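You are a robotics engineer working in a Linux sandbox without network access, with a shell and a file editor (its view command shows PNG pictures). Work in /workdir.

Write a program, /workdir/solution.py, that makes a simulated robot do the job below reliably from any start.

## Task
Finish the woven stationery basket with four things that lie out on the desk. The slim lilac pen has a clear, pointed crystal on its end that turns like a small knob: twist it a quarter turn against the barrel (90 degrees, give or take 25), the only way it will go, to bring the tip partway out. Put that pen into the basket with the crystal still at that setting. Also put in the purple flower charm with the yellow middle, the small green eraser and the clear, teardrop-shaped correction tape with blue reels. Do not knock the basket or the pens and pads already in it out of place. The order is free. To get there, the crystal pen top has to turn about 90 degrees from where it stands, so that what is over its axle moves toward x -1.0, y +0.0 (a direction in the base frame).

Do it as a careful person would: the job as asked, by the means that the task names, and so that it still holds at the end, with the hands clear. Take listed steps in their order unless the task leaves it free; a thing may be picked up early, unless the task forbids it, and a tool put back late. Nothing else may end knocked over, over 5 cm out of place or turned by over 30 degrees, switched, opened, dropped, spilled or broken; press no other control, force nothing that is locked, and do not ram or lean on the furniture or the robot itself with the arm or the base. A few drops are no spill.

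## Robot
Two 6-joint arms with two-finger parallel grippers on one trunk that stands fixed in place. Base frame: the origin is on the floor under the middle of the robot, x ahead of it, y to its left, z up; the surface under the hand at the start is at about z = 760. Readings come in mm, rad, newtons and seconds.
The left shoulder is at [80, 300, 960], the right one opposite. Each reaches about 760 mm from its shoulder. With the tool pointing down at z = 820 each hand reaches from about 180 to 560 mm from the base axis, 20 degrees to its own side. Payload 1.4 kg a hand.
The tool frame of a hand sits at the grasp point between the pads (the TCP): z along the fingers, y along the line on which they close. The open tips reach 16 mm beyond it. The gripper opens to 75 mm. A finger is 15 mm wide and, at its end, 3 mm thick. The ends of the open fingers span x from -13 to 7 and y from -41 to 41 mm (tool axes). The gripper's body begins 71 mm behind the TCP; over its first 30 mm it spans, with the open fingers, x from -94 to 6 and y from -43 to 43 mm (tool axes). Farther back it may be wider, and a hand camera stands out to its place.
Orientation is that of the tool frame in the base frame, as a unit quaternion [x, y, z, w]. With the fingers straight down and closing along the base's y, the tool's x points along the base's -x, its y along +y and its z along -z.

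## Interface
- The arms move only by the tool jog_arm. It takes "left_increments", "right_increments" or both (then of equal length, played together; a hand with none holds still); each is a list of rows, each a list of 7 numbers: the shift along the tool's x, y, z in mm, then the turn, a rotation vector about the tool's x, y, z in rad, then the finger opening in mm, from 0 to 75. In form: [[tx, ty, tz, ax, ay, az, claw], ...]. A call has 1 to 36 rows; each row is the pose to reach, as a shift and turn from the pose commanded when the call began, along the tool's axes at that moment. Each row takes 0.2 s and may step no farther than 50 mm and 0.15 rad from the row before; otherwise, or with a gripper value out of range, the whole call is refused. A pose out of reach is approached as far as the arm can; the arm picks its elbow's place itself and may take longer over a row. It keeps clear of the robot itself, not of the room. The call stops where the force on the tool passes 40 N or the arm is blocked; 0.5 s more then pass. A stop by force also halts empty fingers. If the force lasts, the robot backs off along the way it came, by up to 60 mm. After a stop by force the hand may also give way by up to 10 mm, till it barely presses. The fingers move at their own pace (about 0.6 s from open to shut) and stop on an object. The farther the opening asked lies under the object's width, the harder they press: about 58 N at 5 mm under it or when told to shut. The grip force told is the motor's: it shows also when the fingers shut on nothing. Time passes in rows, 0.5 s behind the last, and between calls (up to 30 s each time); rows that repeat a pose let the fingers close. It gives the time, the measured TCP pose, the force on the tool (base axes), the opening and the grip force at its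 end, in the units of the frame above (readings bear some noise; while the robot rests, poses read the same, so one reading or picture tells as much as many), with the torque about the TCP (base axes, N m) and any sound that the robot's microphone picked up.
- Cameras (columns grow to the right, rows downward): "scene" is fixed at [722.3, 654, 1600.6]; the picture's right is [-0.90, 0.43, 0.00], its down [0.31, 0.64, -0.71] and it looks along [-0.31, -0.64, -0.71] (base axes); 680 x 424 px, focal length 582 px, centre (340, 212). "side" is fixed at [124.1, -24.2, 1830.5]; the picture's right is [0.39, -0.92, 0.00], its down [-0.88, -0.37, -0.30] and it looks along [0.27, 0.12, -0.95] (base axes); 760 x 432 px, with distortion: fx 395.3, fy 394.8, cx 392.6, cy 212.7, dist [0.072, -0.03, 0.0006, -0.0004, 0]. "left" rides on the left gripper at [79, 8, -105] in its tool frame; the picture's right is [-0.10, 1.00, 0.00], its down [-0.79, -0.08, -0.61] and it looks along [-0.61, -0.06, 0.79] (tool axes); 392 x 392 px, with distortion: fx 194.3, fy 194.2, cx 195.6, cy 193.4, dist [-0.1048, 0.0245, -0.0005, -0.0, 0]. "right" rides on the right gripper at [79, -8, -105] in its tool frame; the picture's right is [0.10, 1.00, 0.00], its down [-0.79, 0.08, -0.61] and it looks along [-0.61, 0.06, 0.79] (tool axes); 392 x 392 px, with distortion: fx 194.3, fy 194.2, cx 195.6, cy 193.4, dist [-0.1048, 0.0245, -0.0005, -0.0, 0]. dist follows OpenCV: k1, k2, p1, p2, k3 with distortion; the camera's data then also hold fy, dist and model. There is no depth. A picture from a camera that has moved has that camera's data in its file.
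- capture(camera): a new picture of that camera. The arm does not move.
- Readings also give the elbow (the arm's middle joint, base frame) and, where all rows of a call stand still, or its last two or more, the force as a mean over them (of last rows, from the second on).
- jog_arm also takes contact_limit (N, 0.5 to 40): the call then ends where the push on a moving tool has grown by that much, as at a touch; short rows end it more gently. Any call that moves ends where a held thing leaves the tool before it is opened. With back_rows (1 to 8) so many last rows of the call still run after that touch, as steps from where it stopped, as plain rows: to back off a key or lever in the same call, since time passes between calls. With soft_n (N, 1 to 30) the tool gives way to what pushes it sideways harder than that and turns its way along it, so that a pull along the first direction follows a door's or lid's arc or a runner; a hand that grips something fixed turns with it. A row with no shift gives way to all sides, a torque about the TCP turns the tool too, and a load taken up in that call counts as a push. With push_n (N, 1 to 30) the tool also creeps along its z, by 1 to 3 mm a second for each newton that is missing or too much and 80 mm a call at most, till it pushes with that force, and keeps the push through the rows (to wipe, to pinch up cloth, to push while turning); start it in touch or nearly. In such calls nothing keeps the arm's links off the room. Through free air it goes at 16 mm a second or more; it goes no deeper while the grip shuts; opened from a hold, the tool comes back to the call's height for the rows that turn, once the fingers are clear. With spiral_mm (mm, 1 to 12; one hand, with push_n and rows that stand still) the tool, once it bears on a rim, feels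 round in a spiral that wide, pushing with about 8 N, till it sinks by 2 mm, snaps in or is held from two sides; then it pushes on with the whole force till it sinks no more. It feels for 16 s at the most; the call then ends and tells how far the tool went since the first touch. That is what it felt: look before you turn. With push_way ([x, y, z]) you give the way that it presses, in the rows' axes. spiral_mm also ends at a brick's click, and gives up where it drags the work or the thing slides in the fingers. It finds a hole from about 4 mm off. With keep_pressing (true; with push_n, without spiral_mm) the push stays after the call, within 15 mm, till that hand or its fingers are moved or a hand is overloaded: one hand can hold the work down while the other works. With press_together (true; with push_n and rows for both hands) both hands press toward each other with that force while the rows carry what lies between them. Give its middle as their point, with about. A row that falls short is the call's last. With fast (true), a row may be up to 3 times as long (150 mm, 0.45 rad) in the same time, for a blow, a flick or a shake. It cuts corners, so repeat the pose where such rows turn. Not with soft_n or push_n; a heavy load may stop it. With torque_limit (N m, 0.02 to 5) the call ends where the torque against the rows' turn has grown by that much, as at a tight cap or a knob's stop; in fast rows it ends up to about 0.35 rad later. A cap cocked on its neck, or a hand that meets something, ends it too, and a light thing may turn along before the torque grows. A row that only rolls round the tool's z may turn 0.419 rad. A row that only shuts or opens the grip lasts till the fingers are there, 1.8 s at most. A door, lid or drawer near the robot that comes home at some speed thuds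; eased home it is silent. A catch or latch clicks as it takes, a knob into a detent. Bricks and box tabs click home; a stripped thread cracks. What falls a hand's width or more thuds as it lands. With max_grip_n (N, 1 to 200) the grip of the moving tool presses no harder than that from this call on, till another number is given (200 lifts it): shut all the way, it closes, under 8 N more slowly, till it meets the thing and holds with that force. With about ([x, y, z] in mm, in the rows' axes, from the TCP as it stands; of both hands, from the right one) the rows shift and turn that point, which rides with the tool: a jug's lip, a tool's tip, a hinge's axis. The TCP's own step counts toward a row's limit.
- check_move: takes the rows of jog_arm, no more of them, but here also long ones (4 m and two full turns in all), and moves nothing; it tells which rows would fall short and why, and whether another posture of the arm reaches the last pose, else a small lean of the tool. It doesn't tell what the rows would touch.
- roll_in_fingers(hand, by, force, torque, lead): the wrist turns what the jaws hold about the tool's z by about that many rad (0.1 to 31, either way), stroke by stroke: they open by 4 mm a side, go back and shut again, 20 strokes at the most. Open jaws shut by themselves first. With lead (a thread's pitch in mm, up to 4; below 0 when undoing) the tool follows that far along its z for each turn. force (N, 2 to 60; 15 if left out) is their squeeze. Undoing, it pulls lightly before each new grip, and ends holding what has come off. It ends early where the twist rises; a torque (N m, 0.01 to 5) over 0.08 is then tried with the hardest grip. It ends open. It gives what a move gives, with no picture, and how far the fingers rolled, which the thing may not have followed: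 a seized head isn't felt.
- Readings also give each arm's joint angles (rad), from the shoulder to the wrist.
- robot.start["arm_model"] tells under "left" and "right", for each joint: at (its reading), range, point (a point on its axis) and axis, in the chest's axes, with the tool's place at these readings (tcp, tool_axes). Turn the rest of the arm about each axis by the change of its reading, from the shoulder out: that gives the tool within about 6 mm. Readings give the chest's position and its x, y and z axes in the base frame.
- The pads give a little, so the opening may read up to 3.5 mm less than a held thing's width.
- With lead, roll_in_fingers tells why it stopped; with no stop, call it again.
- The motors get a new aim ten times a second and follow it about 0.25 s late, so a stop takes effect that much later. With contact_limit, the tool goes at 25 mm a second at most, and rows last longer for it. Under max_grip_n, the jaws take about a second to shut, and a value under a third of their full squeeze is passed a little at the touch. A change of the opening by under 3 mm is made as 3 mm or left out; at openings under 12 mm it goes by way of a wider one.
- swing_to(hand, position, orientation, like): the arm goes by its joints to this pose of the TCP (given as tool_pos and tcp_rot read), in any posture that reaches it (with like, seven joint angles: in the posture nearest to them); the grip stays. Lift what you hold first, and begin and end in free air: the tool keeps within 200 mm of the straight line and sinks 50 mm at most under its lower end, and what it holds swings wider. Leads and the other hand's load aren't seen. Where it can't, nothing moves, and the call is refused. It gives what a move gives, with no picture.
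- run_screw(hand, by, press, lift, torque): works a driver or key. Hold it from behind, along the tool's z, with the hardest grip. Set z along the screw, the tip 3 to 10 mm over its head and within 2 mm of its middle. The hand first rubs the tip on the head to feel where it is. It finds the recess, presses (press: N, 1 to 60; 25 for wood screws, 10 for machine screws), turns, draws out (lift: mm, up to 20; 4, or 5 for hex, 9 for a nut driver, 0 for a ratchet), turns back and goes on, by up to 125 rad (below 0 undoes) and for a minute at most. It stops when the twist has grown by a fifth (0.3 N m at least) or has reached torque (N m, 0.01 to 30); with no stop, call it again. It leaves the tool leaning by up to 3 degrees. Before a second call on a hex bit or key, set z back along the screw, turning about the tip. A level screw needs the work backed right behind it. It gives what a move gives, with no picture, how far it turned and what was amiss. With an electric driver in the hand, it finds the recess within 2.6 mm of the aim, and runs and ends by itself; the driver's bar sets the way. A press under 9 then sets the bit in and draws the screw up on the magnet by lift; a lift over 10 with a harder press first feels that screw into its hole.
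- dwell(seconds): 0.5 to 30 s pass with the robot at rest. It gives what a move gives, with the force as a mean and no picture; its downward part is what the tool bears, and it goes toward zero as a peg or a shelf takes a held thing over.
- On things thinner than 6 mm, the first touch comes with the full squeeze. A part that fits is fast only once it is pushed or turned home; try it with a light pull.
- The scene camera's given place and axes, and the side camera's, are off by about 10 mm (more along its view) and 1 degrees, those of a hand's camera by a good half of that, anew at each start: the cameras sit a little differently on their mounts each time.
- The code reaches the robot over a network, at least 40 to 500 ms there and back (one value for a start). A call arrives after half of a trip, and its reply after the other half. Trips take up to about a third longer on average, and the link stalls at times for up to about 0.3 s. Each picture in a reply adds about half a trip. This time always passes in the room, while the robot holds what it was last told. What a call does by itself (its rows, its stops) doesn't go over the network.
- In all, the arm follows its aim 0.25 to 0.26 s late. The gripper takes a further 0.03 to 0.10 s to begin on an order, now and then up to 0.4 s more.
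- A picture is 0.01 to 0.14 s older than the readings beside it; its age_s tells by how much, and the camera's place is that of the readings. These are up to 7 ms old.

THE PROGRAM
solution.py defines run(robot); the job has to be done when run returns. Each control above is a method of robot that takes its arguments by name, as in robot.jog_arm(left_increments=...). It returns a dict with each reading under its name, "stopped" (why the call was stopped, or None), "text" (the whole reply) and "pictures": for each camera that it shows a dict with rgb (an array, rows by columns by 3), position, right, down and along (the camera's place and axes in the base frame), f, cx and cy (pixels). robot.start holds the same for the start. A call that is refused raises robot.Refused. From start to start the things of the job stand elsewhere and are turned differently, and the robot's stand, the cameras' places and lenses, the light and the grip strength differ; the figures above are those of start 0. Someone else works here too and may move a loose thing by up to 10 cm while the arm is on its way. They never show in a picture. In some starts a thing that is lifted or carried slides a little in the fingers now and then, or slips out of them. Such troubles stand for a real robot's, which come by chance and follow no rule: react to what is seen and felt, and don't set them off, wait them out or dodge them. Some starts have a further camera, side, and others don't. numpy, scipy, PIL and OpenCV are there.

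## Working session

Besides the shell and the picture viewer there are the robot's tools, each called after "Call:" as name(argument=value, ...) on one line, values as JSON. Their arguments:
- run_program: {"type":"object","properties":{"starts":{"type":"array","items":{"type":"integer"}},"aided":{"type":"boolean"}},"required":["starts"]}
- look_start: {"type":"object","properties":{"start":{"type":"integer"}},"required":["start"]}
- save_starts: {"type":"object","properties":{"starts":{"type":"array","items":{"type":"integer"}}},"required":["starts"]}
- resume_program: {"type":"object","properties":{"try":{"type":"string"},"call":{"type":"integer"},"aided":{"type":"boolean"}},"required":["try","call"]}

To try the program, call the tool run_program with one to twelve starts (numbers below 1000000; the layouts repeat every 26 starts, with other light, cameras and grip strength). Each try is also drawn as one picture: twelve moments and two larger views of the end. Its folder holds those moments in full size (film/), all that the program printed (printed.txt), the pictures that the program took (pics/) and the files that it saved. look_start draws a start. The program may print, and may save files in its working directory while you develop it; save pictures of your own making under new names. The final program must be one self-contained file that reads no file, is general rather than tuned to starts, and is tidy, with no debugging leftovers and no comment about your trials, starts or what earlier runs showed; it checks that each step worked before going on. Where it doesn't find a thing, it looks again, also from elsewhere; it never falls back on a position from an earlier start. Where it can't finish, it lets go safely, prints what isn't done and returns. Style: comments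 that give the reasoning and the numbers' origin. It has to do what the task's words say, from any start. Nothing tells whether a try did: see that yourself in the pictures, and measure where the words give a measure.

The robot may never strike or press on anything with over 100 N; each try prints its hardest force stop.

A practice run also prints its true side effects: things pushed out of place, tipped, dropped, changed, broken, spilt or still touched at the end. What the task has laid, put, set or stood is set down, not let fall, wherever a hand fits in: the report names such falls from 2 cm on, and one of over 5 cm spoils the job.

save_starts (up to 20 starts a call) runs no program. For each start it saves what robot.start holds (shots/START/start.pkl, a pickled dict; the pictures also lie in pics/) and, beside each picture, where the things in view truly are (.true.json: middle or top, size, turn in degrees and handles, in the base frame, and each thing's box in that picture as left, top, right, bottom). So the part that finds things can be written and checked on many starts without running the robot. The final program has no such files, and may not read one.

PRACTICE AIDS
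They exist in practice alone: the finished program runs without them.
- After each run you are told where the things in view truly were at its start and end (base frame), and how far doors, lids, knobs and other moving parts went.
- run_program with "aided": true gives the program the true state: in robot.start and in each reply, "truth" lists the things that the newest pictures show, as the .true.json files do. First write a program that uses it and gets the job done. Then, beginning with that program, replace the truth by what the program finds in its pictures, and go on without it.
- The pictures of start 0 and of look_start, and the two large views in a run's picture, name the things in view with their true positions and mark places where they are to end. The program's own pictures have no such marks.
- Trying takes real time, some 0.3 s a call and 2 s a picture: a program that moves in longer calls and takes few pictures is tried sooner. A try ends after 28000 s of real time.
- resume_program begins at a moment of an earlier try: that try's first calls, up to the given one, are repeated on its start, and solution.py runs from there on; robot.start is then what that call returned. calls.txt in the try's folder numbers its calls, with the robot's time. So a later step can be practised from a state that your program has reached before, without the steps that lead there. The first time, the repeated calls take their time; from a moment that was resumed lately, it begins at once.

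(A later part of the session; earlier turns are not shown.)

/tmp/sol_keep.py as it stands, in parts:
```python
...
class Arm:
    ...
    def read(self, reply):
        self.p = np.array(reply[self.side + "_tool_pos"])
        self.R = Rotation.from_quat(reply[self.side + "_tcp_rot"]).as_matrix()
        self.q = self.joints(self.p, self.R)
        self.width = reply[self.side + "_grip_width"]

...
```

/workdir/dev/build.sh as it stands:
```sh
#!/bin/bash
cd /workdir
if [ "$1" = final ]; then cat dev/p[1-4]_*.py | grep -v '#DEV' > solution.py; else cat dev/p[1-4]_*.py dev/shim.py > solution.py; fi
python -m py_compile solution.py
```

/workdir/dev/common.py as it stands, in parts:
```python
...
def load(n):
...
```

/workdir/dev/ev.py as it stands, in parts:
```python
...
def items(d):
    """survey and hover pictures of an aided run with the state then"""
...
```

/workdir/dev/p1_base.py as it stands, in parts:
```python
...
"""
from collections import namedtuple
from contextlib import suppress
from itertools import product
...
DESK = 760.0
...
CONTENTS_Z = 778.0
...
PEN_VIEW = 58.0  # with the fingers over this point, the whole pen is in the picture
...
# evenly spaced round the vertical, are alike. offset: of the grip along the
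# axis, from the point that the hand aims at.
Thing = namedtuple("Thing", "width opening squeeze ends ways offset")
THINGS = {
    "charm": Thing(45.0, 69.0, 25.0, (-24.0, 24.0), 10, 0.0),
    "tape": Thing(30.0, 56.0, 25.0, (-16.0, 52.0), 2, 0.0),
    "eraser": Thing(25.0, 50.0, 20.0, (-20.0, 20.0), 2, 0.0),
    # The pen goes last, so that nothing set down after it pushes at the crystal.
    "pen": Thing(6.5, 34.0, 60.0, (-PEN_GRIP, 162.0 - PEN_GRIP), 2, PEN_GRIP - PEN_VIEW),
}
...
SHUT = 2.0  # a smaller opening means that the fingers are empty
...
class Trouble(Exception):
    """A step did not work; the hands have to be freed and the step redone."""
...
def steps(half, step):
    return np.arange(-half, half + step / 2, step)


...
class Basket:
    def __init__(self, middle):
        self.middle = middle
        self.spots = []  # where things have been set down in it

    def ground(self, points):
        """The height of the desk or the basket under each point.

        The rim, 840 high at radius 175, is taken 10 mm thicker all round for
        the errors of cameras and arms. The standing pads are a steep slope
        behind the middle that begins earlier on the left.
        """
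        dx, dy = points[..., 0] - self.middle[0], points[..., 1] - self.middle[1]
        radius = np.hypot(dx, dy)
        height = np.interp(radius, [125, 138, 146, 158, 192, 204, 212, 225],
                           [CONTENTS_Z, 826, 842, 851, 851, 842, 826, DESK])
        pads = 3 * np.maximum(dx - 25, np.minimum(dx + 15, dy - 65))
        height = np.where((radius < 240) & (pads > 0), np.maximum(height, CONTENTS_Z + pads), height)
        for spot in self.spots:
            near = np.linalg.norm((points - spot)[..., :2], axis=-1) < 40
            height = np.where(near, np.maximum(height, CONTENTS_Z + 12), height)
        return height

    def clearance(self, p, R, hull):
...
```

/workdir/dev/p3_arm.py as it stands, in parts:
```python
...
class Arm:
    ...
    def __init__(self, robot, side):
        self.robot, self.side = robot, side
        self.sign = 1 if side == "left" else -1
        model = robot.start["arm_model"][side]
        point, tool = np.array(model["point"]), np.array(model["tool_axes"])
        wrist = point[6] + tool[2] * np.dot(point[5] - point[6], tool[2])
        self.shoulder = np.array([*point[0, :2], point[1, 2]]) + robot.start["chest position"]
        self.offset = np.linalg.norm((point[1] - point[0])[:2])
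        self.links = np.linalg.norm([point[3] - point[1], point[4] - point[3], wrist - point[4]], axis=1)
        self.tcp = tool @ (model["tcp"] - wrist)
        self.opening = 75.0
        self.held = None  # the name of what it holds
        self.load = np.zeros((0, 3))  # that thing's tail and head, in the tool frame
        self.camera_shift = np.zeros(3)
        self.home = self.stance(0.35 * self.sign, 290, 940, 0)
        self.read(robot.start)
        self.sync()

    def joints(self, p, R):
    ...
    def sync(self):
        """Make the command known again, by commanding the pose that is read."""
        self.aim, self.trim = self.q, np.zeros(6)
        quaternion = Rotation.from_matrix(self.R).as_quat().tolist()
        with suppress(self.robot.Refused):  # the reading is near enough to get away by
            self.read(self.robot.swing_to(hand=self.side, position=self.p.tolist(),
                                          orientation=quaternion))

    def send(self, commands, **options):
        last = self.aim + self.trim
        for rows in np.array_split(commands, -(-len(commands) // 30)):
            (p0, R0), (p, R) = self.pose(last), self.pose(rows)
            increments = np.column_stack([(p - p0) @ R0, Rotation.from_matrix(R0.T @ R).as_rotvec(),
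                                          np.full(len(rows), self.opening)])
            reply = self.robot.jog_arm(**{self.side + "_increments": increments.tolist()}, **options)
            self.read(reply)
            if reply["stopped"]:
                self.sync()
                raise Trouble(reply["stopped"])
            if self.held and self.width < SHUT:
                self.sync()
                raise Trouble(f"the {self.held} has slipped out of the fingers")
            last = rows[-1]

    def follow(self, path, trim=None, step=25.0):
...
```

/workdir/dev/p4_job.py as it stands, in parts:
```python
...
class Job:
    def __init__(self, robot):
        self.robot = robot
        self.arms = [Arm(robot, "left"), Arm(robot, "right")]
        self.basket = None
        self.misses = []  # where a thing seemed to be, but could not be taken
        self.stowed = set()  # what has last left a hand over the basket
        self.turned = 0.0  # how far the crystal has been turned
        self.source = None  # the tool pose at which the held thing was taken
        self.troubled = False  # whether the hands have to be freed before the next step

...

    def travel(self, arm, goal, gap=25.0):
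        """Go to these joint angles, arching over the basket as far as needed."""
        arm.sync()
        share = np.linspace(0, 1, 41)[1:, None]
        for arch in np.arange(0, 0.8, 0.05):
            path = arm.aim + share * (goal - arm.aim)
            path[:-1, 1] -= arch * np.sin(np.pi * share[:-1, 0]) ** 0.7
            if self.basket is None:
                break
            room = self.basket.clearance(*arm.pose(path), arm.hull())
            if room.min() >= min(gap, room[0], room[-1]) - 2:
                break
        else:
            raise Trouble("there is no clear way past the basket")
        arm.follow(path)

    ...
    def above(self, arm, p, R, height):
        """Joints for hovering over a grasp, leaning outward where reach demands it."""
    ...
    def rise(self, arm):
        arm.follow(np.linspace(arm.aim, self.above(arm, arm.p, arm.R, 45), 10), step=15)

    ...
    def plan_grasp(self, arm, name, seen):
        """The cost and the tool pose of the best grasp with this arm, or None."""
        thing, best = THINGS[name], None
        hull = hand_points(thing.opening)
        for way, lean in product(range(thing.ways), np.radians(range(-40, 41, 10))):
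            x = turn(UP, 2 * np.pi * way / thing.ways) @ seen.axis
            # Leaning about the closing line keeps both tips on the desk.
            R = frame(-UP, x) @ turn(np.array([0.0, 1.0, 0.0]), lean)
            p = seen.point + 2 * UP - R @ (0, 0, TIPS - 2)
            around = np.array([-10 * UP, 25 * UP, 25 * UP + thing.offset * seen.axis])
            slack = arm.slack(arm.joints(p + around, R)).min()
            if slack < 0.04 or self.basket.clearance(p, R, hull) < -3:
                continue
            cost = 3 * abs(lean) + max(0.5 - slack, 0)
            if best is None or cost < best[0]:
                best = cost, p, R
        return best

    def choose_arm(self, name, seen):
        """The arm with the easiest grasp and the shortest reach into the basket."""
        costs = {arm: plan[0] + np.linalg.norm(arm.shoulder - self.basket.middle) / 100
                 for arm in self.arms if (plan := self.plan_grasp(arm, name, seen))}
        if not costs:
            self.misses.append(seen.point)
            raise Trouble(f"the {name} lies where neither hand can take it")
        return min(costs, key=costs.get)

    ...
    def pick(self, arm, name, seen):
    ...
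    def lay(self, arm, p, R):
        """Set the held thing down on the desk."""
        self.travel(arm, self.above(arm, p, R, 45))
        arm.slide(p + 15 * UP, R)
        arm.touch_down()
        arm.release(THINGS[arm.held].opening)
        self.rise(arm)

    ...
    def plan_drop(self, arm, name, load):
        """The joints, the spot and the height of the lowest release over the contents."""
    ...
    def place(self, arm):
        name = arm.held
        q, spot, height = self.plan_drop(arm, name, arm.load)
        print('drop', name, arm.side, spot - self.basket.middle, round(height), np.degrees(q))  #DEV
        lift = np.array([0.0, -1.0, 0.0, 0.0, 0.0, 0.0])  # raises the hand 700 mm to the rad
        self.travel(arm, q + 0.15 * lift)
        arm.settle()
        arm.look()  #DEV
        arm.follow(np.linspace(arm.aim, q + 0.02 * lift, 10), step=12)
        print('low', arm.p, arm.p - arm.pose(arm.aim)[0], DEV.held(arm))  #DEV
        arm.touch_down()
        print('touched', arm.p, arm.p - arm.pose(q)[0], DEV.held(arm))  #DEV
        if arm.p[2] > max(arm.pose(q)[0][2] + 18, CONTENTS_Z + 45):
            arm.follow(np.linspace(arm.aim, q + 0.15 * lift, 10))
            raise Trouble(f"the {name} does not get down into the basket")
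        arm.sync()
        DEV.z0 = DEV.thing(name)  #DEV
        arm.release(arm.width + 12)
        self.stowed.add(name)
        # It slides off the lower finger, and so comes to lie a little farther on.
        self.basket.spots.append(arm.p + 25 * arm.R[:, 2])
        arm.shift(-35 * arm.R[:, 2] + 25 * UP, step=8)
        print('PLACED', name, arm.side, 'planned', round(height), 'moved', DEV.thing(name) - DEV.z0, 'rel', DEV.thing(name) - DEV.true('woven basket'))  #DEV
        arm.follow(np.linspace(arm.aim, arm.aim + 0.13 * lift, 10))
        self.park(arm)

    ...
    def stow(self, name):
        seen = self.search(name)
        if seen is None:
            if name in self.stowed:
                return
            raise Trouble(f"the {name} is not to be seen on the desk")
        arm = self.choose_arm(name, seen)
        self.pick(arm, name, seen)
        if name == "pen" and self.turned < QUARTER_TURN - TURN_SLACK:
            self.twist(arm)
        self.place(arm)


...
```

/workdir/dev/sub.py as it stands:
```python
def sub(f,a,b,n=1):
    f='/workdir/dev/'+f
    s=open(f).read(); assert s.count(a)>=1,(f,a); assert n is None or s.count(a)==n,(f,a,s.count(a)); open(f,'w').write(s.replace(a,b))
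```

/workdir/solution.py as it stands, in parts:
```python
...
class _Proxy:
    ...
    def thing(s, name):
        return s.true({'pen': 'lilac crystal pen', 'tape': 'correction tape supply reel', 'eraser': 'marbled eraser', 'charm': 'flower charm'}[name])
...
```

```bash
cd /workdir; cat > dev/t32.py <<'E'
import pickle,glob,numpy as np,os,sys,re
np.set_printoptions(precision=0,suppress=True,linewidth=220)
pat=sys.argv[1] if len(sys.argv)>1 else '01[3-6]'
TN={'pen': 'lilac crystal pen', 'tape': 'correction tape supply reel', 'eraser': 'marbled eraser', 'charm': 'flower charm'}
for d in sorted(glob.glob(f'runs/{pat}_*')):
    if not os.path.exists(d+'/log.pkl'): continue
    L=pickle.load(open(d+'/log.pkl','rb'));T={};Ts=[]
    for l in L:
        T=dict(T);T.update({t['name']:t for t in l[2].get('truth',[])});Ts.append(T)
    b=np.array(Ts[0]['woven basket']['centre'])
    names=re.findall(r'PLACED (\w+) (\w+)',open(d+'/printed.txt').read())
    rel=[i for i,l in enumerate(L) if 'place>release' in l[3]]
    for i,(nm,side) in zip(rel,names):
        j=i
        while 'look' not in L[j][3]: j-=1
        k=i+1
        A=Ts[j];B=Ts[min(i+3,len(L)-1)];M=Ts[i-1]
        mv=[]
        for n,t in A.items():
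            if any(x in n for x in('crystal','correction','charm','marbled','lever',' cap','cover','button')): continue
            dd=np.linalg.norm(np.array(B[n]['centre'])-t['centre']);a=(B[n].get('yaw',0)-t.get('yaw',0)+180)%360-180
            dm=np.linalg.norm(np.array(M[n]['centre'])-t['centre'])
            if dd>6 or abs(a)>6: mv.append('%s %d(%d)/%d'%(n[:14],dd,dm,a))
        print(os.path.basename(d)[:11].ljust(11),nm.ljust(6),side[0],np.array(M[TN[nm]]['centre'])-b*(1,1,0),mv)
T=Ts[-1]
for n,t in T.items():
    c=np.array(t['centre'])-b*(1,1,0)
    if np.hypot(*c[:2])<170 and 'size' in t: print(n,c,t['size'],t.get('yaw'),t.get('foot_top_z'))
E
python dev/t32.py
```

```text
013_start0  tape   r [-32.  24. 799.] ['teal highlight 10(10)/3']
013_start0  eraser l [-57. -28. 796.] []
013_start0  charm  l [ 11.  47. 807.] ['floral washi t 3(0)/-7']
013_start0  pen    l [ 13. -50. 792.] ['floral click p 9(1)/1', 'floral washi t 9(9)/-6']
013_start10 tape   r [ -7. -72. 798.] []
013_start10 eraser l [ -9.  24. 782.] []
013_start10 charm  l [ 31.  12. 798.] ['floral washi t 8(9)/0']
013_start10 pen    l [  6. -93. 803.] []
013_start13 tape   r [-25.  19. 784.] []
013_start13 eraser l [-49.  59. 789.] ['yellow flower  7(7)/4']
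013_start13 charm  r [-75. -17. 795.] []
013_start13 pen    r [ 22.  11. 779.] ['floral washi t 6(4)/0']
013_start3  tape   r [-53.  -1. 797.] []
013_start3  eraser l [-28.  40. 794.] ['lemon print ba 7(0)/4']
013_start3  charm  r [  0. -11. 812.] []
013_start3  pen    r [ 24.   3. 792.] ['floral washi t 9(2)/2', 'magenta washi  5(2)/-9']
014_start0  charm  l [-53.   7. 787.] []
014_start0  tape   r [-46. -22. 790.] ['floral click p 7(7)/-1', 'teal highlight 11(11)/-1']
014_start0  pen    l [-13.  47. 787.] ['lemon print ba 3(0)/7', 'floral click p 7(7)/0']
014_start1  charm  r [-27.  21. 797.] []
014_start1  tape   r [-43.  21. 790.] []
014_start1  eraser l [-19.  19. 808.] []
014_start17 tape   r [-31.  -1. 794.] ['teal highlight 11(0)/-5', 'giant paper cl 7(0)/-4']
014_start17 pen    r [ 36.  -7. 784.] []
014_start25 charm  l [-41.  22. 796.] []
014_start25 tape   r [-25.  37. 794.] []
014_start25 eraser l [-55.  17. 787.] []
015_start0  charm  l [-44.  31. 786.] ['grey floral ba 7(0)/1', 'lemon print ba 14(7)/21']
015_start0  tape   r [-50.  22. 794.] ['teal highlight 6(6)/1']
015_start0  eraser l [-74.   1. 792.] []
015_start0  pen    l [  6. -34. 788.] []
015_start1  charm  r [-28.  27. 790.] []
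015_start1  tape   r [-34.  31. 791.] []
015_start1  eraser l [-34.   3. 793.] ['teal highlight 6(2)/1', 'yellow flower  8(0)/1', 'lemon print ba 11(0)/2']
015_start1  pen    r [-40. -13. 795.] []
015_start17 charm  l [-20. -31. 808.] []
015_start17 tape   r [-35.  23. 795.] []
015_start17 eraser l [  2.  35. 798.] []
015_start17 pen    r [-42. -30. 786.] []
015_start25 charm  l [-40.  19. 795.] ['lemon print ba 6(0)/4']
015_start25 tape   r [-45.  53. 792.] ['pink flower ma 7(7)/2', 'yellow flower  7(7)/1', 'mint sticky no 8(7)/2', 'lemon print ba 6(0)/0']
015_start25 eraser l [-57.  15. 786.] ['floral click p 6(5)/0']
015_start25 pen    r [ 30.  -6. 779.] ['floral click p 9(0)/-2', 'teal highlight 12(0)/-2']
016_start10 charm  l [  4.  41. 800.] []
016_start10 tape   r [-31.   2. 798.] []
016_start10 eraser l [ 10. -61. 805.] []
016_start10 pen    l [-48. -30. 788.] []
016_start12 charm  l [  1.  31. 795.] ['pink flower ma 9(1)/-4', 'yellow flower  10(1)/-4', 'rainbow pocket 5(0)/-8', 'mint sticky no 9(1)/-3']
016_start12 tape   r [ 23. -59. 810.] []
016_start12 eraser l [-20.  19. 785.] []
016_start12 pen    r [  6.  13. 797.] ['teal highlight 6(6)/3']
016_start16 charm  l [  4.  34. 795.] ['pink flower ma 10(1)/-5', 'yellow flower  12(2)/-4', 'rainbow pocket 5(0)/-9', 'blue pocket no 4(0)/-7', 'mint sticky no 11(2)/-4']
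016_start16 tape   r [-32.  43. 791.] []
016_start16 eraser l [-40.  -8. 794.] ['teal highlight 7(7)/1']
016_start16 pen    r [ 24.  20. 801.] []
016_start18 charm  l [-43.  50. 793.] ['lemon print ba 12(27)/4']
016_start18 tape   r [-36.  15. 804.] ['teal highlight 6(7)/2']
016_start18 eraser l [-57.  28. 791.] ['lemon print ba 8(0)/5']
016_start18 pen    l [-88. -22. 785.] []
016_start21 tape   r [-18.   3. 792.] []
016_start21 eraser l [-61.  26. 781.] ['grey floral ba 9(2)/2', 'lemon print ba 15(9)/12']
016_start24 charm  l [-17.  45. 799.] []
016_start24 tape   r [-19.  20. 796.] []
016_start24 eraser l [-61.   0. 791.] []
016_start24 pen    r [-11.  -5. 797.] ['teal highlight 6(6)/1']
lilac crystal pen [-16.  -7. 786.] [7.0, 7.0, 81.0] -8.0 [782.0, 790.0]
woven basket [  0.   0. 809.] [411.0, 393.0, 98.0] -90.0 [760.0, 858.0]
flower charm [  3.  45. 782.] [48.0, 45.0, 12.0] 95.0 [768.0, 796.0]
marbled eraser [-58.   5. 783.] [27.0, 39.0, 10.0] 138.0 [767.0, 798.0]
correction tape [  7.  -7. 788.] [31.0, 68.0, 12.0] -173.0 [780.0, 796.0]
long marker cap [-112.  -63.  775.] [12.0, 12.0, 29.0] 83.0 [769.0, 781.0]
grey floral bag clip [-112.   75.  775.] [34.0, 75.0, 11.0] -55.0 [769.0, 780.0]
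pink flower magnet [-53. 102. 783.] [20.0, 20.0, 10.0] -91.0 [778.0, 788.0]
white pencil [-58. -58. 774.] [9.0, 9.0, 159.0] 83.0 [769.0, 778.0]
flower sticky note pad [   1. -133.  772.] [74.0, 72.0, 6.0] -90.0 [769.0, 775.0]
black twin marker [-47. -71. 775.] [11.0, 11.0, 158.0] 83.0 [770.0, 781.0]
beaded pen [-29. -87. 775.] [10.0, 10.0, 150.0] 85.0 [769.0, 780.0]
yellow flower magnet [-48.  80. 783.] [20.0, 20.0, 10.0] -90.0 [778.0, 788.0]
mint sticky note pad [-29.  88. 774.] [76.0, 76.0, 9.0] -85.0 [769.0, 778.0]
lemon print bag clip [-103.   38.  775.] [34.0, 75.0, 11.0] -69.0 [769.0, 780.0]
teal highlighter [-43. -16. 776.] [13.0, 13.0, 113.0] 87.0 [769.0, 782.0]
floral click pen [-65.  -2. 774.] [12.0, 10.0, 135.0] 86.0 [768.0, 781.0]
giant paper clip [-49. -35. 771.] [31.0, 102.0, 4.0] -90.0 [769.0, 772.0]
rainbow pocket notebook [ 62. 102. 821.] [87.0, 117.0, 2.0] -50.0 [769.0, 873.0]
blue pocket notebook [ 50. 129. 820.] [86.0, 117.0, 2.0] -52.0 [769.0, 871.0]
floral washi tape [ 42.  33. 779.] [36.0, 36.0, 8.0] -82.0 [769.0, 788.0]
purple legal pad [110.  89. 862.] [129.0, 199.0, 5.0] -67.0 [769.0, 956.0]
teal highlighter cap [  6. -17. 776.] [15.0, 13.0, 41.0] 87.0 [769.0, 783.0]
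magenta washi tape [ 45.  11. 773.] [36.0, 36.0, 8.0] -90.0 [769.0, 777.0]
pink lined pad [103.   0. 837.] [107.0, 147.0, 7.0] -92.0 [769.0, 904.0]
whale sticky note pack [ 89. -23. 820.] [82.0, 111.0, 3.0] -92.0 [769.0, 871.0]
tie-dye memo pad [ 75. -62. 811.] [58.0, 89.0, 8.0] -94.0 [769.0, 852.0]
clear pencil cap [ 17. -67. 774.] [9.0, 9.0, 35.0] 83.0 [769.0, 778.0]
```

```bash
cd /workdir; python - <<'E'
import sys; sys.path.insert(0,'dev')
from sub import sub
f='p1_base.py'
sub(f,'from collections import namedtuple\n','from collections import Counter, namedtuple\n')
sub(f,'''        """The height of the desk or the basket under each point.

        The rim, 840 high at radius 175, is taken 10 mm thicker all round for
        the errors of cameras and arms. The standing pads are a steep slope
        behind the middle that begins earlier on the left.
        """
''','''        """The height of what is to be kept clear of under each point."""
''')
sub(f,'''        height = np.interp(radius, [125,''','''        # The rim, 840 high at radius 175, is 10 mm thicker here for the arms' errors.
        height = np.interp(radius, [125,''')
sub(f,'''        pads = 3 * np''','''        # The standing pads: a steep slope behind the middle, earlier on the left.
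        pads = 3 * np''')
sub(f,'''        for spot in self.spots:
            near = np.linalg.norm((points - spot)[..., :2], axis=-1) < 40
            height = np.where(near, np.maximum(height, CONTENTS_Z + 12), height)
        return height
''','''        for (x, y), reach, rise in self.heaps:
            near = np.hypot(dx - x, dy - y) < reach
            height = np.where(near, np.maximum(height, CONTENTS_Z + rise), height)
        # The beam that the arms stand on; its front is at x = 165.
        return np.maximum(height, np.interp(points[..., 0], [172, 195], [865, DESK]))
''')
sub(f,'''        self.spots = []  # where things have been set down in it
''','''        # Place from the middle, radius and height of what nothing should land on:
        # two bag clips that turn at a touch, and later the things set down.
        self.heaps = [((-100, 50), 48, 25)]
''')
sub(f,'''# axis, from the point that the hand aims at.
Thing = namedtuple("Thing", "width opening squeeze ends ways offset")''','''# axis, from the point that the hand aims at. lean: the fingers' greatest, in degrees.
Thing = namedtuple("Thing", "width opening squeeze ends ways offset lean")''')
sub(f,'10, 0.0),','10, 0.0, 40),')
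sub(f,'2, 0.0),','2, 0.0, 40),',2)
sub(f,'PEN_GRIP - PEN_VIEW),','PEN_GRIP - PEN_VIEW, 0),')
f='p3_arm.py'
sub(f,'''            if self.held and self.width < SHUT:
                self.sync()
                raise Trouble(f"the {self.held} has slipped out of the fingers")
''','''            if self.held and self.width < SHUT:
                raise Trouble(f"the {self.held} has slipped out of the fingers")
            if "out of reach" in reply["text"]:
                raise Trouble(f"the {self.side} arm falls short")
''')
sub(f,'''                self.sync()
                raise Trouble(reply["stopped"])''','''                raise Trouble(reply["stopped"])''')
f='p4_job.py'
sub(f,'self.basket.spots.append(arm.p + 25 * arm.R[:, 2])','self.basket.heaps.append(((arm.p + 25 * arm.R[:, 2] - self.basket.middle)[:2], 40, 12))')
sub(f,'np.radians(range(-40, 41, 10))','np.radians(steps(thing.lean, 10))')
sub(f,'self.above(arm, arm.p, arm.R, 45), 10)','self.above(arm, arm.p, arm.R, 70), 10)')
sub(f,'self.travel(arm, self.above(arm, p, R, 45))','self.travel(arm, self.above(arm, p, R, 85))')
sub(f,'gap=25.0','gap=30.0')
sub(f,'''        """The arm with the easiest grasp and the shortest reach into the basket."""
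        costs = {arm: plan[0] + np.linalg.norm(arm.shoulder - self.basket.middle) / 100
''','''        """The arm with the easiest grasp, the shortest reach to the basket and the fewest tries."""
        costs = {arm: plan[0] + np.linalg.norm(arm.shoulder - self.basket.middle) / 100
                 + 0.3 * self.tries[arm, name]
''')
sub(f,'''        self.pick(arm, name, seen)
''','''        self.tries[arm, name] += 1
        self.pick(arm, name, seen)
''')
sub(f,'''        self.stowed = set()''','''        self.tries = Counter()  # how often each arm has gone for each thing
        self.stowed = set()''')
E
dev/build.sh; python dev/t25.py; cat > dev/t33.py <<'E'
import sys; sys.path.insert(0,'/workdir'); sys.path.insert(0,'/workdir/dev')
from common import *
import solution as S
class Fake:
    Refused=ValueError
    def __init__(s,st): s.start=st
    def swing_to(s,**k): return s.start
st,T=load(0)
job=S.Job(Fake(st))
for name,ends in (('charm',(-24,24)),('eraser',(-20,20))):
  for bx in (633,683,733):
    out=[]
    for by in (-55,-5,45):
        job.basket=S.Basket(np.array([bx,by,828.]))
        for arm in job.arms:
            load_=np.outer(np.linspace(*ends,5),(1,0,0))+(0,0,10)
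            q,spot,h=job.plan_drop(arm,name,load_)
            out.append('%s%d:%3d(%d,%d)'%(arm.side[0],by,h,*(spot-job.basket.middle)[:2]))
    print(bx,' '.join(out))
E
python dev/t33.py
```

```text
0 [683.  45.] charm l[l0.00]           tape r[l1.57 r0.00]      eraser l[l0.15 r2.41]    pen l[l0.00 r0.00]      
1 [733. -55.] charm l[l0.00 r1.05]     tape r[r0.00]            eraser l[l0.00]          pen r[r0.00]            
2 [683.  -5.] charm l[l0.00 r0.45]     tape r[r0.00]            eraser l[l0.00]          pen r[l0.27 r0.00]      
3 [733. -55.] charm r[l0.00 r0.00]     tape r[r0.00]            eraser l[l0.02]          pen r[r0.00]            
4 [733.  -5.] charm l[l0.00 r2.19]     tape r[r0.00]            eraser l[l0.00]          pen r[r0.00]            
5 [683.  -5.] charm l[l0.00 r1.17]     tape r[r0.00]            eraser l[l0.00]          pen r[l0.27 r0.00]      
6 [683.  -5.] charm r[l0.00 r0.00]     tape r[r0.00]            eraser l[l0.00]          pen r[l0.27 r0.00]      
7 [683.  -5.] charm l[l0.00 r0.28]     tape r[r0.00]            eraser l[l0.00 r1.96]    pen r[l0.27 r0.00]      
8 [683.  -5.] charm l[l0.00 r0.23]     tape r[r0.00]            eraser l[l0.00]          pen r[l0.27 r0.00]      
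9 [683.  45.] charm l[l0.00 r0.97]     tape r[l1.72 r0.06]      eraser l[l0.00]          pen l[l0.00 r0.00]      
10 [733.  45.] charm l[l0.00 r1.61]     tape r[r0.04]            eraser l[l0.00]          pen l[l0.12 r0.00]      
11 [733.  45.] charm l[l0.00 r1.80]     tape r[r0.00]            eraser l[l0.05]          pen l[l0.12 r0.00]      
12 [733.  -5.] charm l[l0.00 r1.62]     tape r[r0.00]            eraser l[l0.00]          pen r[r0.00]            
13 [633. -55.] charm r[l0.00 r0.25]     tape r[r0.05]            eraser l[l0.00]          pen r[r0.00]            
14 [683.  -5.] charm l[l0.00 r1.81]     tape r[l2.54 r0.00]      eraser l[l0.00]          pen r[l0.27 r0.00]      
15 [683.  -5.] charm l[l0.00 r2.09]     tape r[r0.00]            eraser l[l0.00 r0.96]    pen r[l0.27 r0.00]      
16 [733.  -5.] charm l[l0.00 r0.36]     tape r[l1.91 r0.00]      eraser l[l0.00]          pen r[r0.00]            
17 [733. -55.] charm l[l0.00 r1.48]     tape r[r0.53]            eraser l[l0.04]          pen r[r0.00]            
18 [683.  45.] charm l[l0.00]           tape r[r0.00]            eraser l[l0.00]          pen l[l0.00 r0.00]      
19 [683.  -5.] charm l[l0.00 r1.20]     tape r[r0.00]            eraser l[l0.00 r0.78]    pen r[l0.27 r0.00]      
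20 [683. -55.] charm r[l0.00 r0.34]     tape r[r0.00]            eraser l[l0.00 r1.57]    pen r[r0.00]            
21 [633. -55.] charm r[l0.00 r0.00]     tape r[l2.54 r0.00]      eraser l[l0.00 r1.29]    pen r[r0.00]            
22 [733.  -5.] charm r[l0.00 r0.00]     tape r[r0.00]            eraser l[l0.00 r2.30]    pen r[r0.00]            
23 [683. -55.] charm r[l0.00 r0.00]     tape r[r0.00]            eraser l[l0.00]          pen r[r0.00]            
24 [683.  -5.] charm l[l0.00]           tape r[r0.00]            eraser l[l0.00]          pen r[l0.27 r0.00]      
25 [683.  -5.] charm r[l0.00 r0.03]     tape r[r0.00]            eraser l[l0.28]          pen r[l0.27 r0.00]      
633 l-55: 18(-30,60) r-55: 15(-30,15) l-5: 16(-10,30) r-5: 15(-30,0) l45: 15(-30,0) r45: 16(-60,-15)
683 l-55: 25(-50,-30) r-55: 16(-60,-30) l-5: 20(-40,-30) r-5: 18(-60,-15) l45: 17(-60,-30) r45: 24(-30,15)
733 l-55: 45(-50,-15) r-55: 25(-40,15) l-5: 31(0,45) r-5: 27(-30,15) l45: 25(-40,-30) r45: 38(-60,15)
633 l-55: 14(-10,15) r-55: 12(-30,15) l-5: 12(-20,15) r-5: 12(-30,15) l45: 12(-20,15) r45: 13(-50,0)
683 l-55: 19(-10,30) r-55: 12(-70,-15) l-5: 16(-20,30) r-5: 15(-30,15) l45: 14(-20,30) r45: 16(-60,-15)
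733 l-55: 39(-30,45) r-55: 18(-30,15) l-5: 24(-40,-30) r-5: 21(-10,45) l45: 18(-10,45) r45: 36(-50,0)
```

```bash
cd /workdir; ls; wc -l dev/p*.py; cat dev/p1_base.py
```

```text
__pycache__
dev
dev_bak1
dev_bak2
pics
runs
shots
solution.py
start0
view
  116 dev/p1_base.py
  214 dev/p2_see.py
  178 dev/p3_arm.py
  387 dev/p4_job.py
   58 dev/place_opt.py
   27 dev/place_opt2.py
  980 total
"""Put the pen, the charm, the eraser and the correction tape into the basket.

Each thing is found with a hand camera, picked from the desk and set down on
the basket's contents. On the way one hand holds the pen by its barrel while
the other turns the crystal. Units are mm, rad and N, in the base frame.
"""
from collections import Counter, namedtuple
from contextlib import suppress
from itertools import product

import cv2
import numpy as np
from scipy import ndimage
from scipy.spatial.transform import Rotation

UP = np.array([0.0, 0.0, 1.0])
DESK = 760.0
TIPS = 16.0  # the fingertips reach this far beyond the TCP

# The basket as measured in pictures: a round wall, pens and pads lying in its
# front half, and tall pads standing at its back.
RIM_RADIUS, RIM_Z = 193.0, 828.0  # where the wall is widest
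FOOT_RADIUS = 165.0
CONTENTS_Z = 778.0

# The pen, in mm from its tip. Only the barrel stays still when the crystal turns.
PEN_GRIP, BARREL_END, LILAC_END, CRYSTAL_AT = 42.0, 81.0, 128.0, 150.0
PEN_VIEW = 58.0  # with the fingers over this point, the whole pen is in the picture

# width: across the grip. opening: of the fingers around it. squeeze: N.
# ends: how far it reaches along its axis from the grip. ways: how many grips,
# evenly spaced round the vertical, are alike. offset: of the grip along the
# axis, from the point that the hand aims at. lean: the fingers' greatest, in degrees.
Thing = namedtuple("Thing", "width opening squeeze ends ways offset lean")
THINGS = {
    "charm": Thing(45.0, 69.0, 25.0, (-24.0, 24.0), 10, 0.0, 40),
    "tape": Thing(30.0, 56.0, 25.0, (-16.0, 52.0), 2, 0.0, 40),
    "eraser": Thing(25.0, 50.0, 20.0, (-20.0, 20.0), 2, 0.0, 40),
    # The pen goes last, so that nothing set down after it pushes at the crystal.
    "pen": Thing(6.5, 34.0, 60.0, (-PEN_GRIP, 162.0 - PEN_GRIP), 2, PEN_GRIP - PEN_VIEW, 0),
}

# misfit: the relative error of the patch's size against the thing's.
Sighting = namedtuple("Sighting", "misfit point axis")
CLEAR, LIKELY = 0.2, 0.3

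QUARTER_TURN = np.pi / 2
TURN_SLACK = np.radians(12)  # half of what the task allows
SHUT = 2.0  # a smaller opening means that the fingers are empty
ATTEMPTS = 6


class Trouble(Exception):
    """A step did not work; the hands have to be freed and the step redone."""


# ---------------------------------------------------------------- geometry

def unit(v):
    return v / np.linalg.norm(v, axis=-1, keepdims=True)


def turn(axis, angle):
    return Rotation.from_rotvec(np.multiply.outer(angle, unit(axis))).as_matrix()


def frame(z, x):
    """The tool orientation with its fingers along z and its x nearest to x."""
    x = unit(x - z * np.dot(x, z))
    return np.column_stack([x, np.cross(z, x), z])


def steps(half, step):
    return np.arange(-half, half + step / 2, step)


def hand_points(opening):
    """Points on the outside of a gripper, in its tool frame."""
    finger = [(2, 3, 16), (6, 7, -10), (-20, 7, -10), (6, 16, -31), (-35, 16, -31),
              *((x, 26, -55) for x in (4, -30, -65)), (-94, 24, -65)]
    fingers = [(x, side * (opening / 2 + y), z) for x, y, z in finger for side in (1, -1)]
    body = product((6, -27, -60, -94), (-43, 0, 43), (-71, -86, -101))
    motor = [(-44 + 31 * np.cos(a), 31 * np.sin(a), z)
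             for a in np.radians(range(0, 360, 45)) for z in range(-115, -210, -18)]
    camera = product((30, 63, 95), (-24, 24), (-92, -121))
    return np.array([*fingers, *body, *motor, *camera], float)


class Basket:
    def __init__(self, middle):
        self.middle = middle
        # Place from the middle, radius and height of what nothing should land on:
        # two bag clips that turn at a touch, and later the things set down.
        self.heaps = [((-100, 50), 48, 25)]

    def ground(self, points):
        """The height of what is to be kept clear of under each point."""
        dx, dy = points[..., 0] - self.middle[0], points[..., 1] - self.middle[1]
        radius = np.hypot(dx, dy)
        # The rim, 840 high at radius 175, is 10 mm thicker here for the arms' errors.
        height = np.interp(radius, [125, 138, 146, 158, 192, 204, 212, 225],
                           [CONTENTS_Z, 826, 842, 851, 851, 842, 826, DESK])
        # The standing pads: a steep slope behind the middle, earlier on the left.
        pads = 3 * np.maximum(dx - 25, np.minimum(dx + 15, dy - 65))
        height = np.where((radius < 240) & (pads > 0), np.maximum(height, CONTENTS_Z + pads), height)
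        for (x, y), reach, rise in self.heaps:
            near = np.hypot(dx - x, dy - y) < reach
            height = np.where(near, np.maximum(height, CONTENTS_Z + rise), height)
        # The beam that the arms stand on; its front is at x = 165.
        return np.maximum(height, np.interp(points[..., 0], [172, 195], [865, DESK]))

    def clearance(self, p, R, hull):
        """How far the hull could sink from each pose before it meets something."""
        points = p[..., None, :] + hull @ np.swapaxes(R, -1, -2)
        return (points[..., 2] - self.ground(points)).min(-1)
```

```bash
cd /workdir; cat dev/p2_see.py
```

```text
# ------------------------------------------------------------------ seeing

class View:
    """A picture with its camera's place, as three tints per pixel.

    The tints are logarithms: purple against green, blue against amber, and
    brightness. Exposure and colour cast then only add constants, which drop
    out when the desk's own tints are taken away.
    """

    def __init__(self, picture, shift=np.zeros(3)):
        self.axes = np.array([picture["right"], picture["down"], picture["along"]])
        self.position = np.array(picture["position"]) + shift @ self.axes
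        self.focal = np.array([picture["f"], picture.get("fy", picture["f"])])
        self.centre = np.array([picture["cx"], picture["cy"]]) - 0.5
        self.k1, self.k2 = picture.get("dist", (0.0, 0.0))[:2]
        smooth = cv2.GaussianBlur(picture["rgb"].astype(np.float32), (0, 0), 0.9)
        r, g, b = cv2.split(np.log(smooth + 6))  # the 6 tames the grain in shadows
        self.tints = np.dstack([(r + b) / 2 - g, b - r, g])

    def sample(self, points):
        """The tints at a 2-D array of points in the room; NaN outside the picture."""
        c = (points - self.position) @ self.axes.T
        n = c[..., :2] / np.maximum(c[..., 2:], 1e-3)
        r2 = np.minimum((n * n).sum(-1, keepdims=True), 4)
        pixels = self.centre + self.focal * n * (1 + self.k1 * r2 + self.k2 * r2 * r2)
        return cv2.remap(self.tints, np.clip(pixels, -9, 9999).astype(np.float32), None,
                         cv2.INTER_LINEAR, borderValue=(np.nan,) * 3)


def best_offset(score, rounds, dimensions):
    """Maximise score(offsets) over ever finer grids, given as (half width, step)."""
    best = np.zeros(3)
    for half, step in rounds:
        axes = [steps(half, step)] * dimensions + [[0.0]] * (3 - dimensions)
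        offsets = best + np.array(list(product(*axes)))
        scores = score(offsets[:, None], step)
        best = offsets[scores.argmax()]
    return best, scores.max()


def fit_fingers(view, p, R):
    """How far the camera sits from its stated place, judged by the open fingers.

    The dark fingers' edges, traced from pictures, are moved until the picture
    is brighter just outside them than just inside. Returns the camera's shift
    in its own axes and the contrast found.
    """
    z, knots = np.linspace(-36, 12, 25), (-36, -20, 0, 12)
    inner = np.column_stack([np.interp(z, knots, (-37, -29, -16, -3.5)), np.full(25, 37.5), z])
    outer = np.column_stack([np.full(25, 5.5), np.interp(z, knots, (57, 49.7, 43.6, 42)), z])
    edges = p + np.vstack([inner, outer, inner * (1, -1, 1), outer * (1, -1, 1)]) @ R.T
    outward = np.repeat((-1, 1, 1, -1), 25)[:, None] * R[:, 1]

    def contrast(shifts, step):
        gap = (0.7 + 0.7 * step) * outward
        rise = view.sample(edges - shifts + gap) - view.sample(edges - shifts - gap)
        return np.nan_to_num(rise[..., 2]).mean(1)

    shift, score = best_offset(contrast, ((21, 3), (4, 1), (1, 0.25)), 3)
    return view.axes @ shift, score


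def fit_basket(view):
    """The basket's middle, from the front half of its outline, or None.

    The weave is more amber and brighter than the desk. Seen at a slant, the
    foot of the wall stands out beyond the rim on the near side.
    """
    ahead = np.array([680.0, 0.0, RIM_Z])
    angles = np.radians(np.arange(80, 281, 2))
    outward = np.column_stack([np.cos(angles), np.sin(angles), 0 * angles])
    scale = (view.position[2] - RIM_Z) / (view.position[2] - DESK - 5)

    def outline(offsets, step):
        middles = ahead + offsets
        foot = scale * FOOT_RADIUS + (1 - scale) * ((view.position - middles) * outward).sum(-1)
        radius = np.maximum(RIM_RADIUS, foot)[..., None]
        inside, outside = (view.sample(middles + (radius + gap) * outward)
                           for gap in (-3 - step, 3 + step))
        return np.clip(np.nan_to_num((inside - outside) @ (0, -2.5, 1)), -1, 1).mean(1)

    offset, score = best_offset(outline, ((270, 6), (9, 1.5)), 2)
    return ahead + offset if score > 0.35 else None


def disc(radius):
    return cv2.getStructuringElement(cv2.MORPH_ELLIPSE, (2 * radius + 1,) * 2)


def blobs(mask):
    """Each patch of a 1 mm grid: cells about its middle, middle, axis, length, width."""
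    closed = cv2.morphologyEx(mask.astype(np.uint8), cv2.MORPH_CLOSE, disc(3))
    labels, _ = ndimage.label(ndimage.binary_fill_holes(closed))
    for label, box in enumerate(ndimage.find_objects(labels), 1):
        cells = np.argwhere(labels[box] == label) + (box[0].start, box[1].start)
        if len(cells) > 120:
            middle = cells.mean(0)
            spread, axes = np.linalg.eigh(np.cov(cells.T))
            width, length = np.sqrt(12 * spread + 1)  # of a rectangle with this spread
            yield cells - middle, middle, axes[:, 1], length, width


def misfit(*ratios):
    return np.abs(np.log(ratios)).max()


# The finders take the desk's tints on a 1 mm grid. Their thresholds are half
# of each thing's tint; their sizes are those of its patch in a clear view.

def find_eraser(purple, blue, bright):
    for _, middle, axis, length, width in blobs((purple < -0.3) & (blue > 0.1)):
        yield Sighting(misfit(length / 36, width / 27), middle, axis)


def find_charm(purple, blue, bright):
    for cells, middle, _, length, width in blobs(purple > 0.06):
        # With five petals the fifth moment points along one. A grip across
        # that line has a petal's side under each pad.
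        petal = np.angle(((cells @ (1, 1j)) ** 5).sum()) / 5
        yield Sighting(misfit(length / 44, width / 42), middle, np.array([np.cos(petal), np.sin(petal)]))


def find_pen(purple, blue, bright):
    spots = cv2.blur(bright, (7, 7)) - cv2.blur(bright, (29, 29))
    for _, middle, axis, length, width in blobs(purple > 0.11):
        # The axis is to point at the crystal, a bright spot 17 mm beyond one end.
        ends = middle + np.outer((1, -1), (length / 2 + 17) * axis)
        ahead, behind = ndimage.map_coordinates(spots, ends.T, order=1)
        axis = axis * np.sign(ahead - behind)
        if abs(ahead - behind) > 0.15:
            point = middle + (PEN_VIEW - LILAC_END / 2) * axis
            yield Sighting(misfit(length / 133, (width / 11) ** 0.4), point, axis)


def find_tape(purple, blue, bright):
    blue = np.minimum(blue, cv2.morphologyEx(blue, cv2.MORPH_TOPHAT, disc(16)) + 0.05)
    hub, ring = np.pad(disc(4), 6), disc(10) - np.pad(disc(6), 4)
    reels = cv2.filter2D(0.6 * blue - bright, -1, hub / hub.sum() - ring / ring.sum())
    for _, middle, axis, length, width in blobs((blue > 0.3) & (np.abs(purple) < 0.1)):
        # The case is widest, and is gripped, at the cream reel with the blue hub.
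        near = np.linalg.norm(np.indices(reels.shape).T - middle, axis=-1).T < 33
        reel = np.unravel_index((reels * near).argmax(), reels.shape)
        if reels[reel] > 0.22 and blue[near].max() > 0.5:  # white paper reaches 0.4
            yield Sighting(misfit(length / 48, width / 15) / 2.5, reel, axis * np.sign(axis @ (middle - reel)))


FINDERS = {"pen": find_pen, "tape": find_tape, "eraser": find_eraser, "charm": find_charm}


def find(view, name, basket, around, half):
    """The best sighting of a thing on the desk within `half` of a place, or None."""
    x, y = np.meshgrid(around[0] + steps(half, 1), around[1] + steps(half, 1), indexing="ij")
    points = np.dstack([x, y, np.full_like(x, DESK + (4 if name == "pen" else 8))])
    tints = view.sample(points)
    # Leave out what lies beyond the desk's edge (480 mm before the basket's
    # middle), what is too far off to make out, and all that is seen through
    # the basket, whose contents come in the same colours.
    desk = np.isfinite(tints[..., 0]) & (np.hypot(x - view.position[0], y - view.position[1]) < 330)
    desk &= (basket[0] - 500 < x) & (x < basket[0] - 30) & (np.abs(y - basket[1]) < 600)
    for z in (770, 840, 920):
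        share = min((z - DESK) / (view.position[2] - DESK), 1)
        desk &= np.hypot(*(points + share * (view.position - points) - basket).T[:2]).T > 170
    if not desk.any():
        return None
    dark = desk & (tints[..., 2] <= np.median(tints[desk, 2]))
    tints = np.where(desk[..., None], tints - np.median(tints[dark], 0), 0)
    best = min(FINDERS[name](*cv2.split(tints.astype(np.float32))), key=lambda s: s.misfit, default=None)
    if best is None:
        return None
    return Sighting(best.misfit, np.array([*(points[0, 0, :2] + best.point), DESK]), np.array([*best.axis, 0.0]))


def find_shaft(view, near, axis):
    """The end of a held pen's lilac shaft and its direction, or None.

    The end is expected at `near`, the shaft running up to it along `axis`.
    Both are found on the sheet through that line that faces the camera.
    """
    sheet = np.array([axis, unit(np.cross(axis, near - view.position))])
    corner = near + (-90, -50) @ sheet
    purple = view.sample(corner + np.indices((160, 101)).transpose(1, 2, 0) @ sheet)[..., 0]
    shafts = [(cells, middle, along * np.sign(along[0]))
              for cells, middle, along, length, width in blobs(purple - np.nanmedian(purple) > 0.13)
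              if length > 25 and width < 18 and abs(along[0]) > 0.8]
    if not shafts:
        return None
    cells, middle, along = max(shafts, key=lambda shaft: shaft[1][0])
    return corner + (middle + along * np.percentile(cells @ along, 99)) @ sheet, along @ sheet


def locate_crystal(views, crystal, axis):
    """A held pen's crystal and axis, from views round that axis, or None.

    `crystal` and `axis` are where they are expected. The clear crystal hardly
    shows, so this goes by the lilac shaft: each view gives a ray to the
    shaft's end and a plane through its length.
    """
    rays, planes = [], []
    for view in views:
        shaft = find_shaft(view, crystal - (CRYSTAL_AT - LILAC_END) * axis, axis)
        if shaft:
            ray = unit(shaft[0] - view.position)
            rays.append((np.eye(3) - np.outer(ray, ray), view.position))
            planes.append(unit(np.cross(ray, shaft[1])))
    if len(rays) < 2:
        return None
    end = np.linalg.solve(sum(off for off, _ in rays), sum(off @ camera for off, camera in rays))
    print('   residuals', [np.linalg.norm(off @ (end - camera)) for off, camera in rays])  #DEV
    found = np.linalg.svd(planes)[2][2]
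    found *= np.sign(found @ axis)
    if max(np.linalg.norm(off @ (end - camera)) for off, camera in rays) > 8 or found @ axis < 0.9:
        return None
    return end + (CRYSTAL_AT - LILAC_END) * found, found
```

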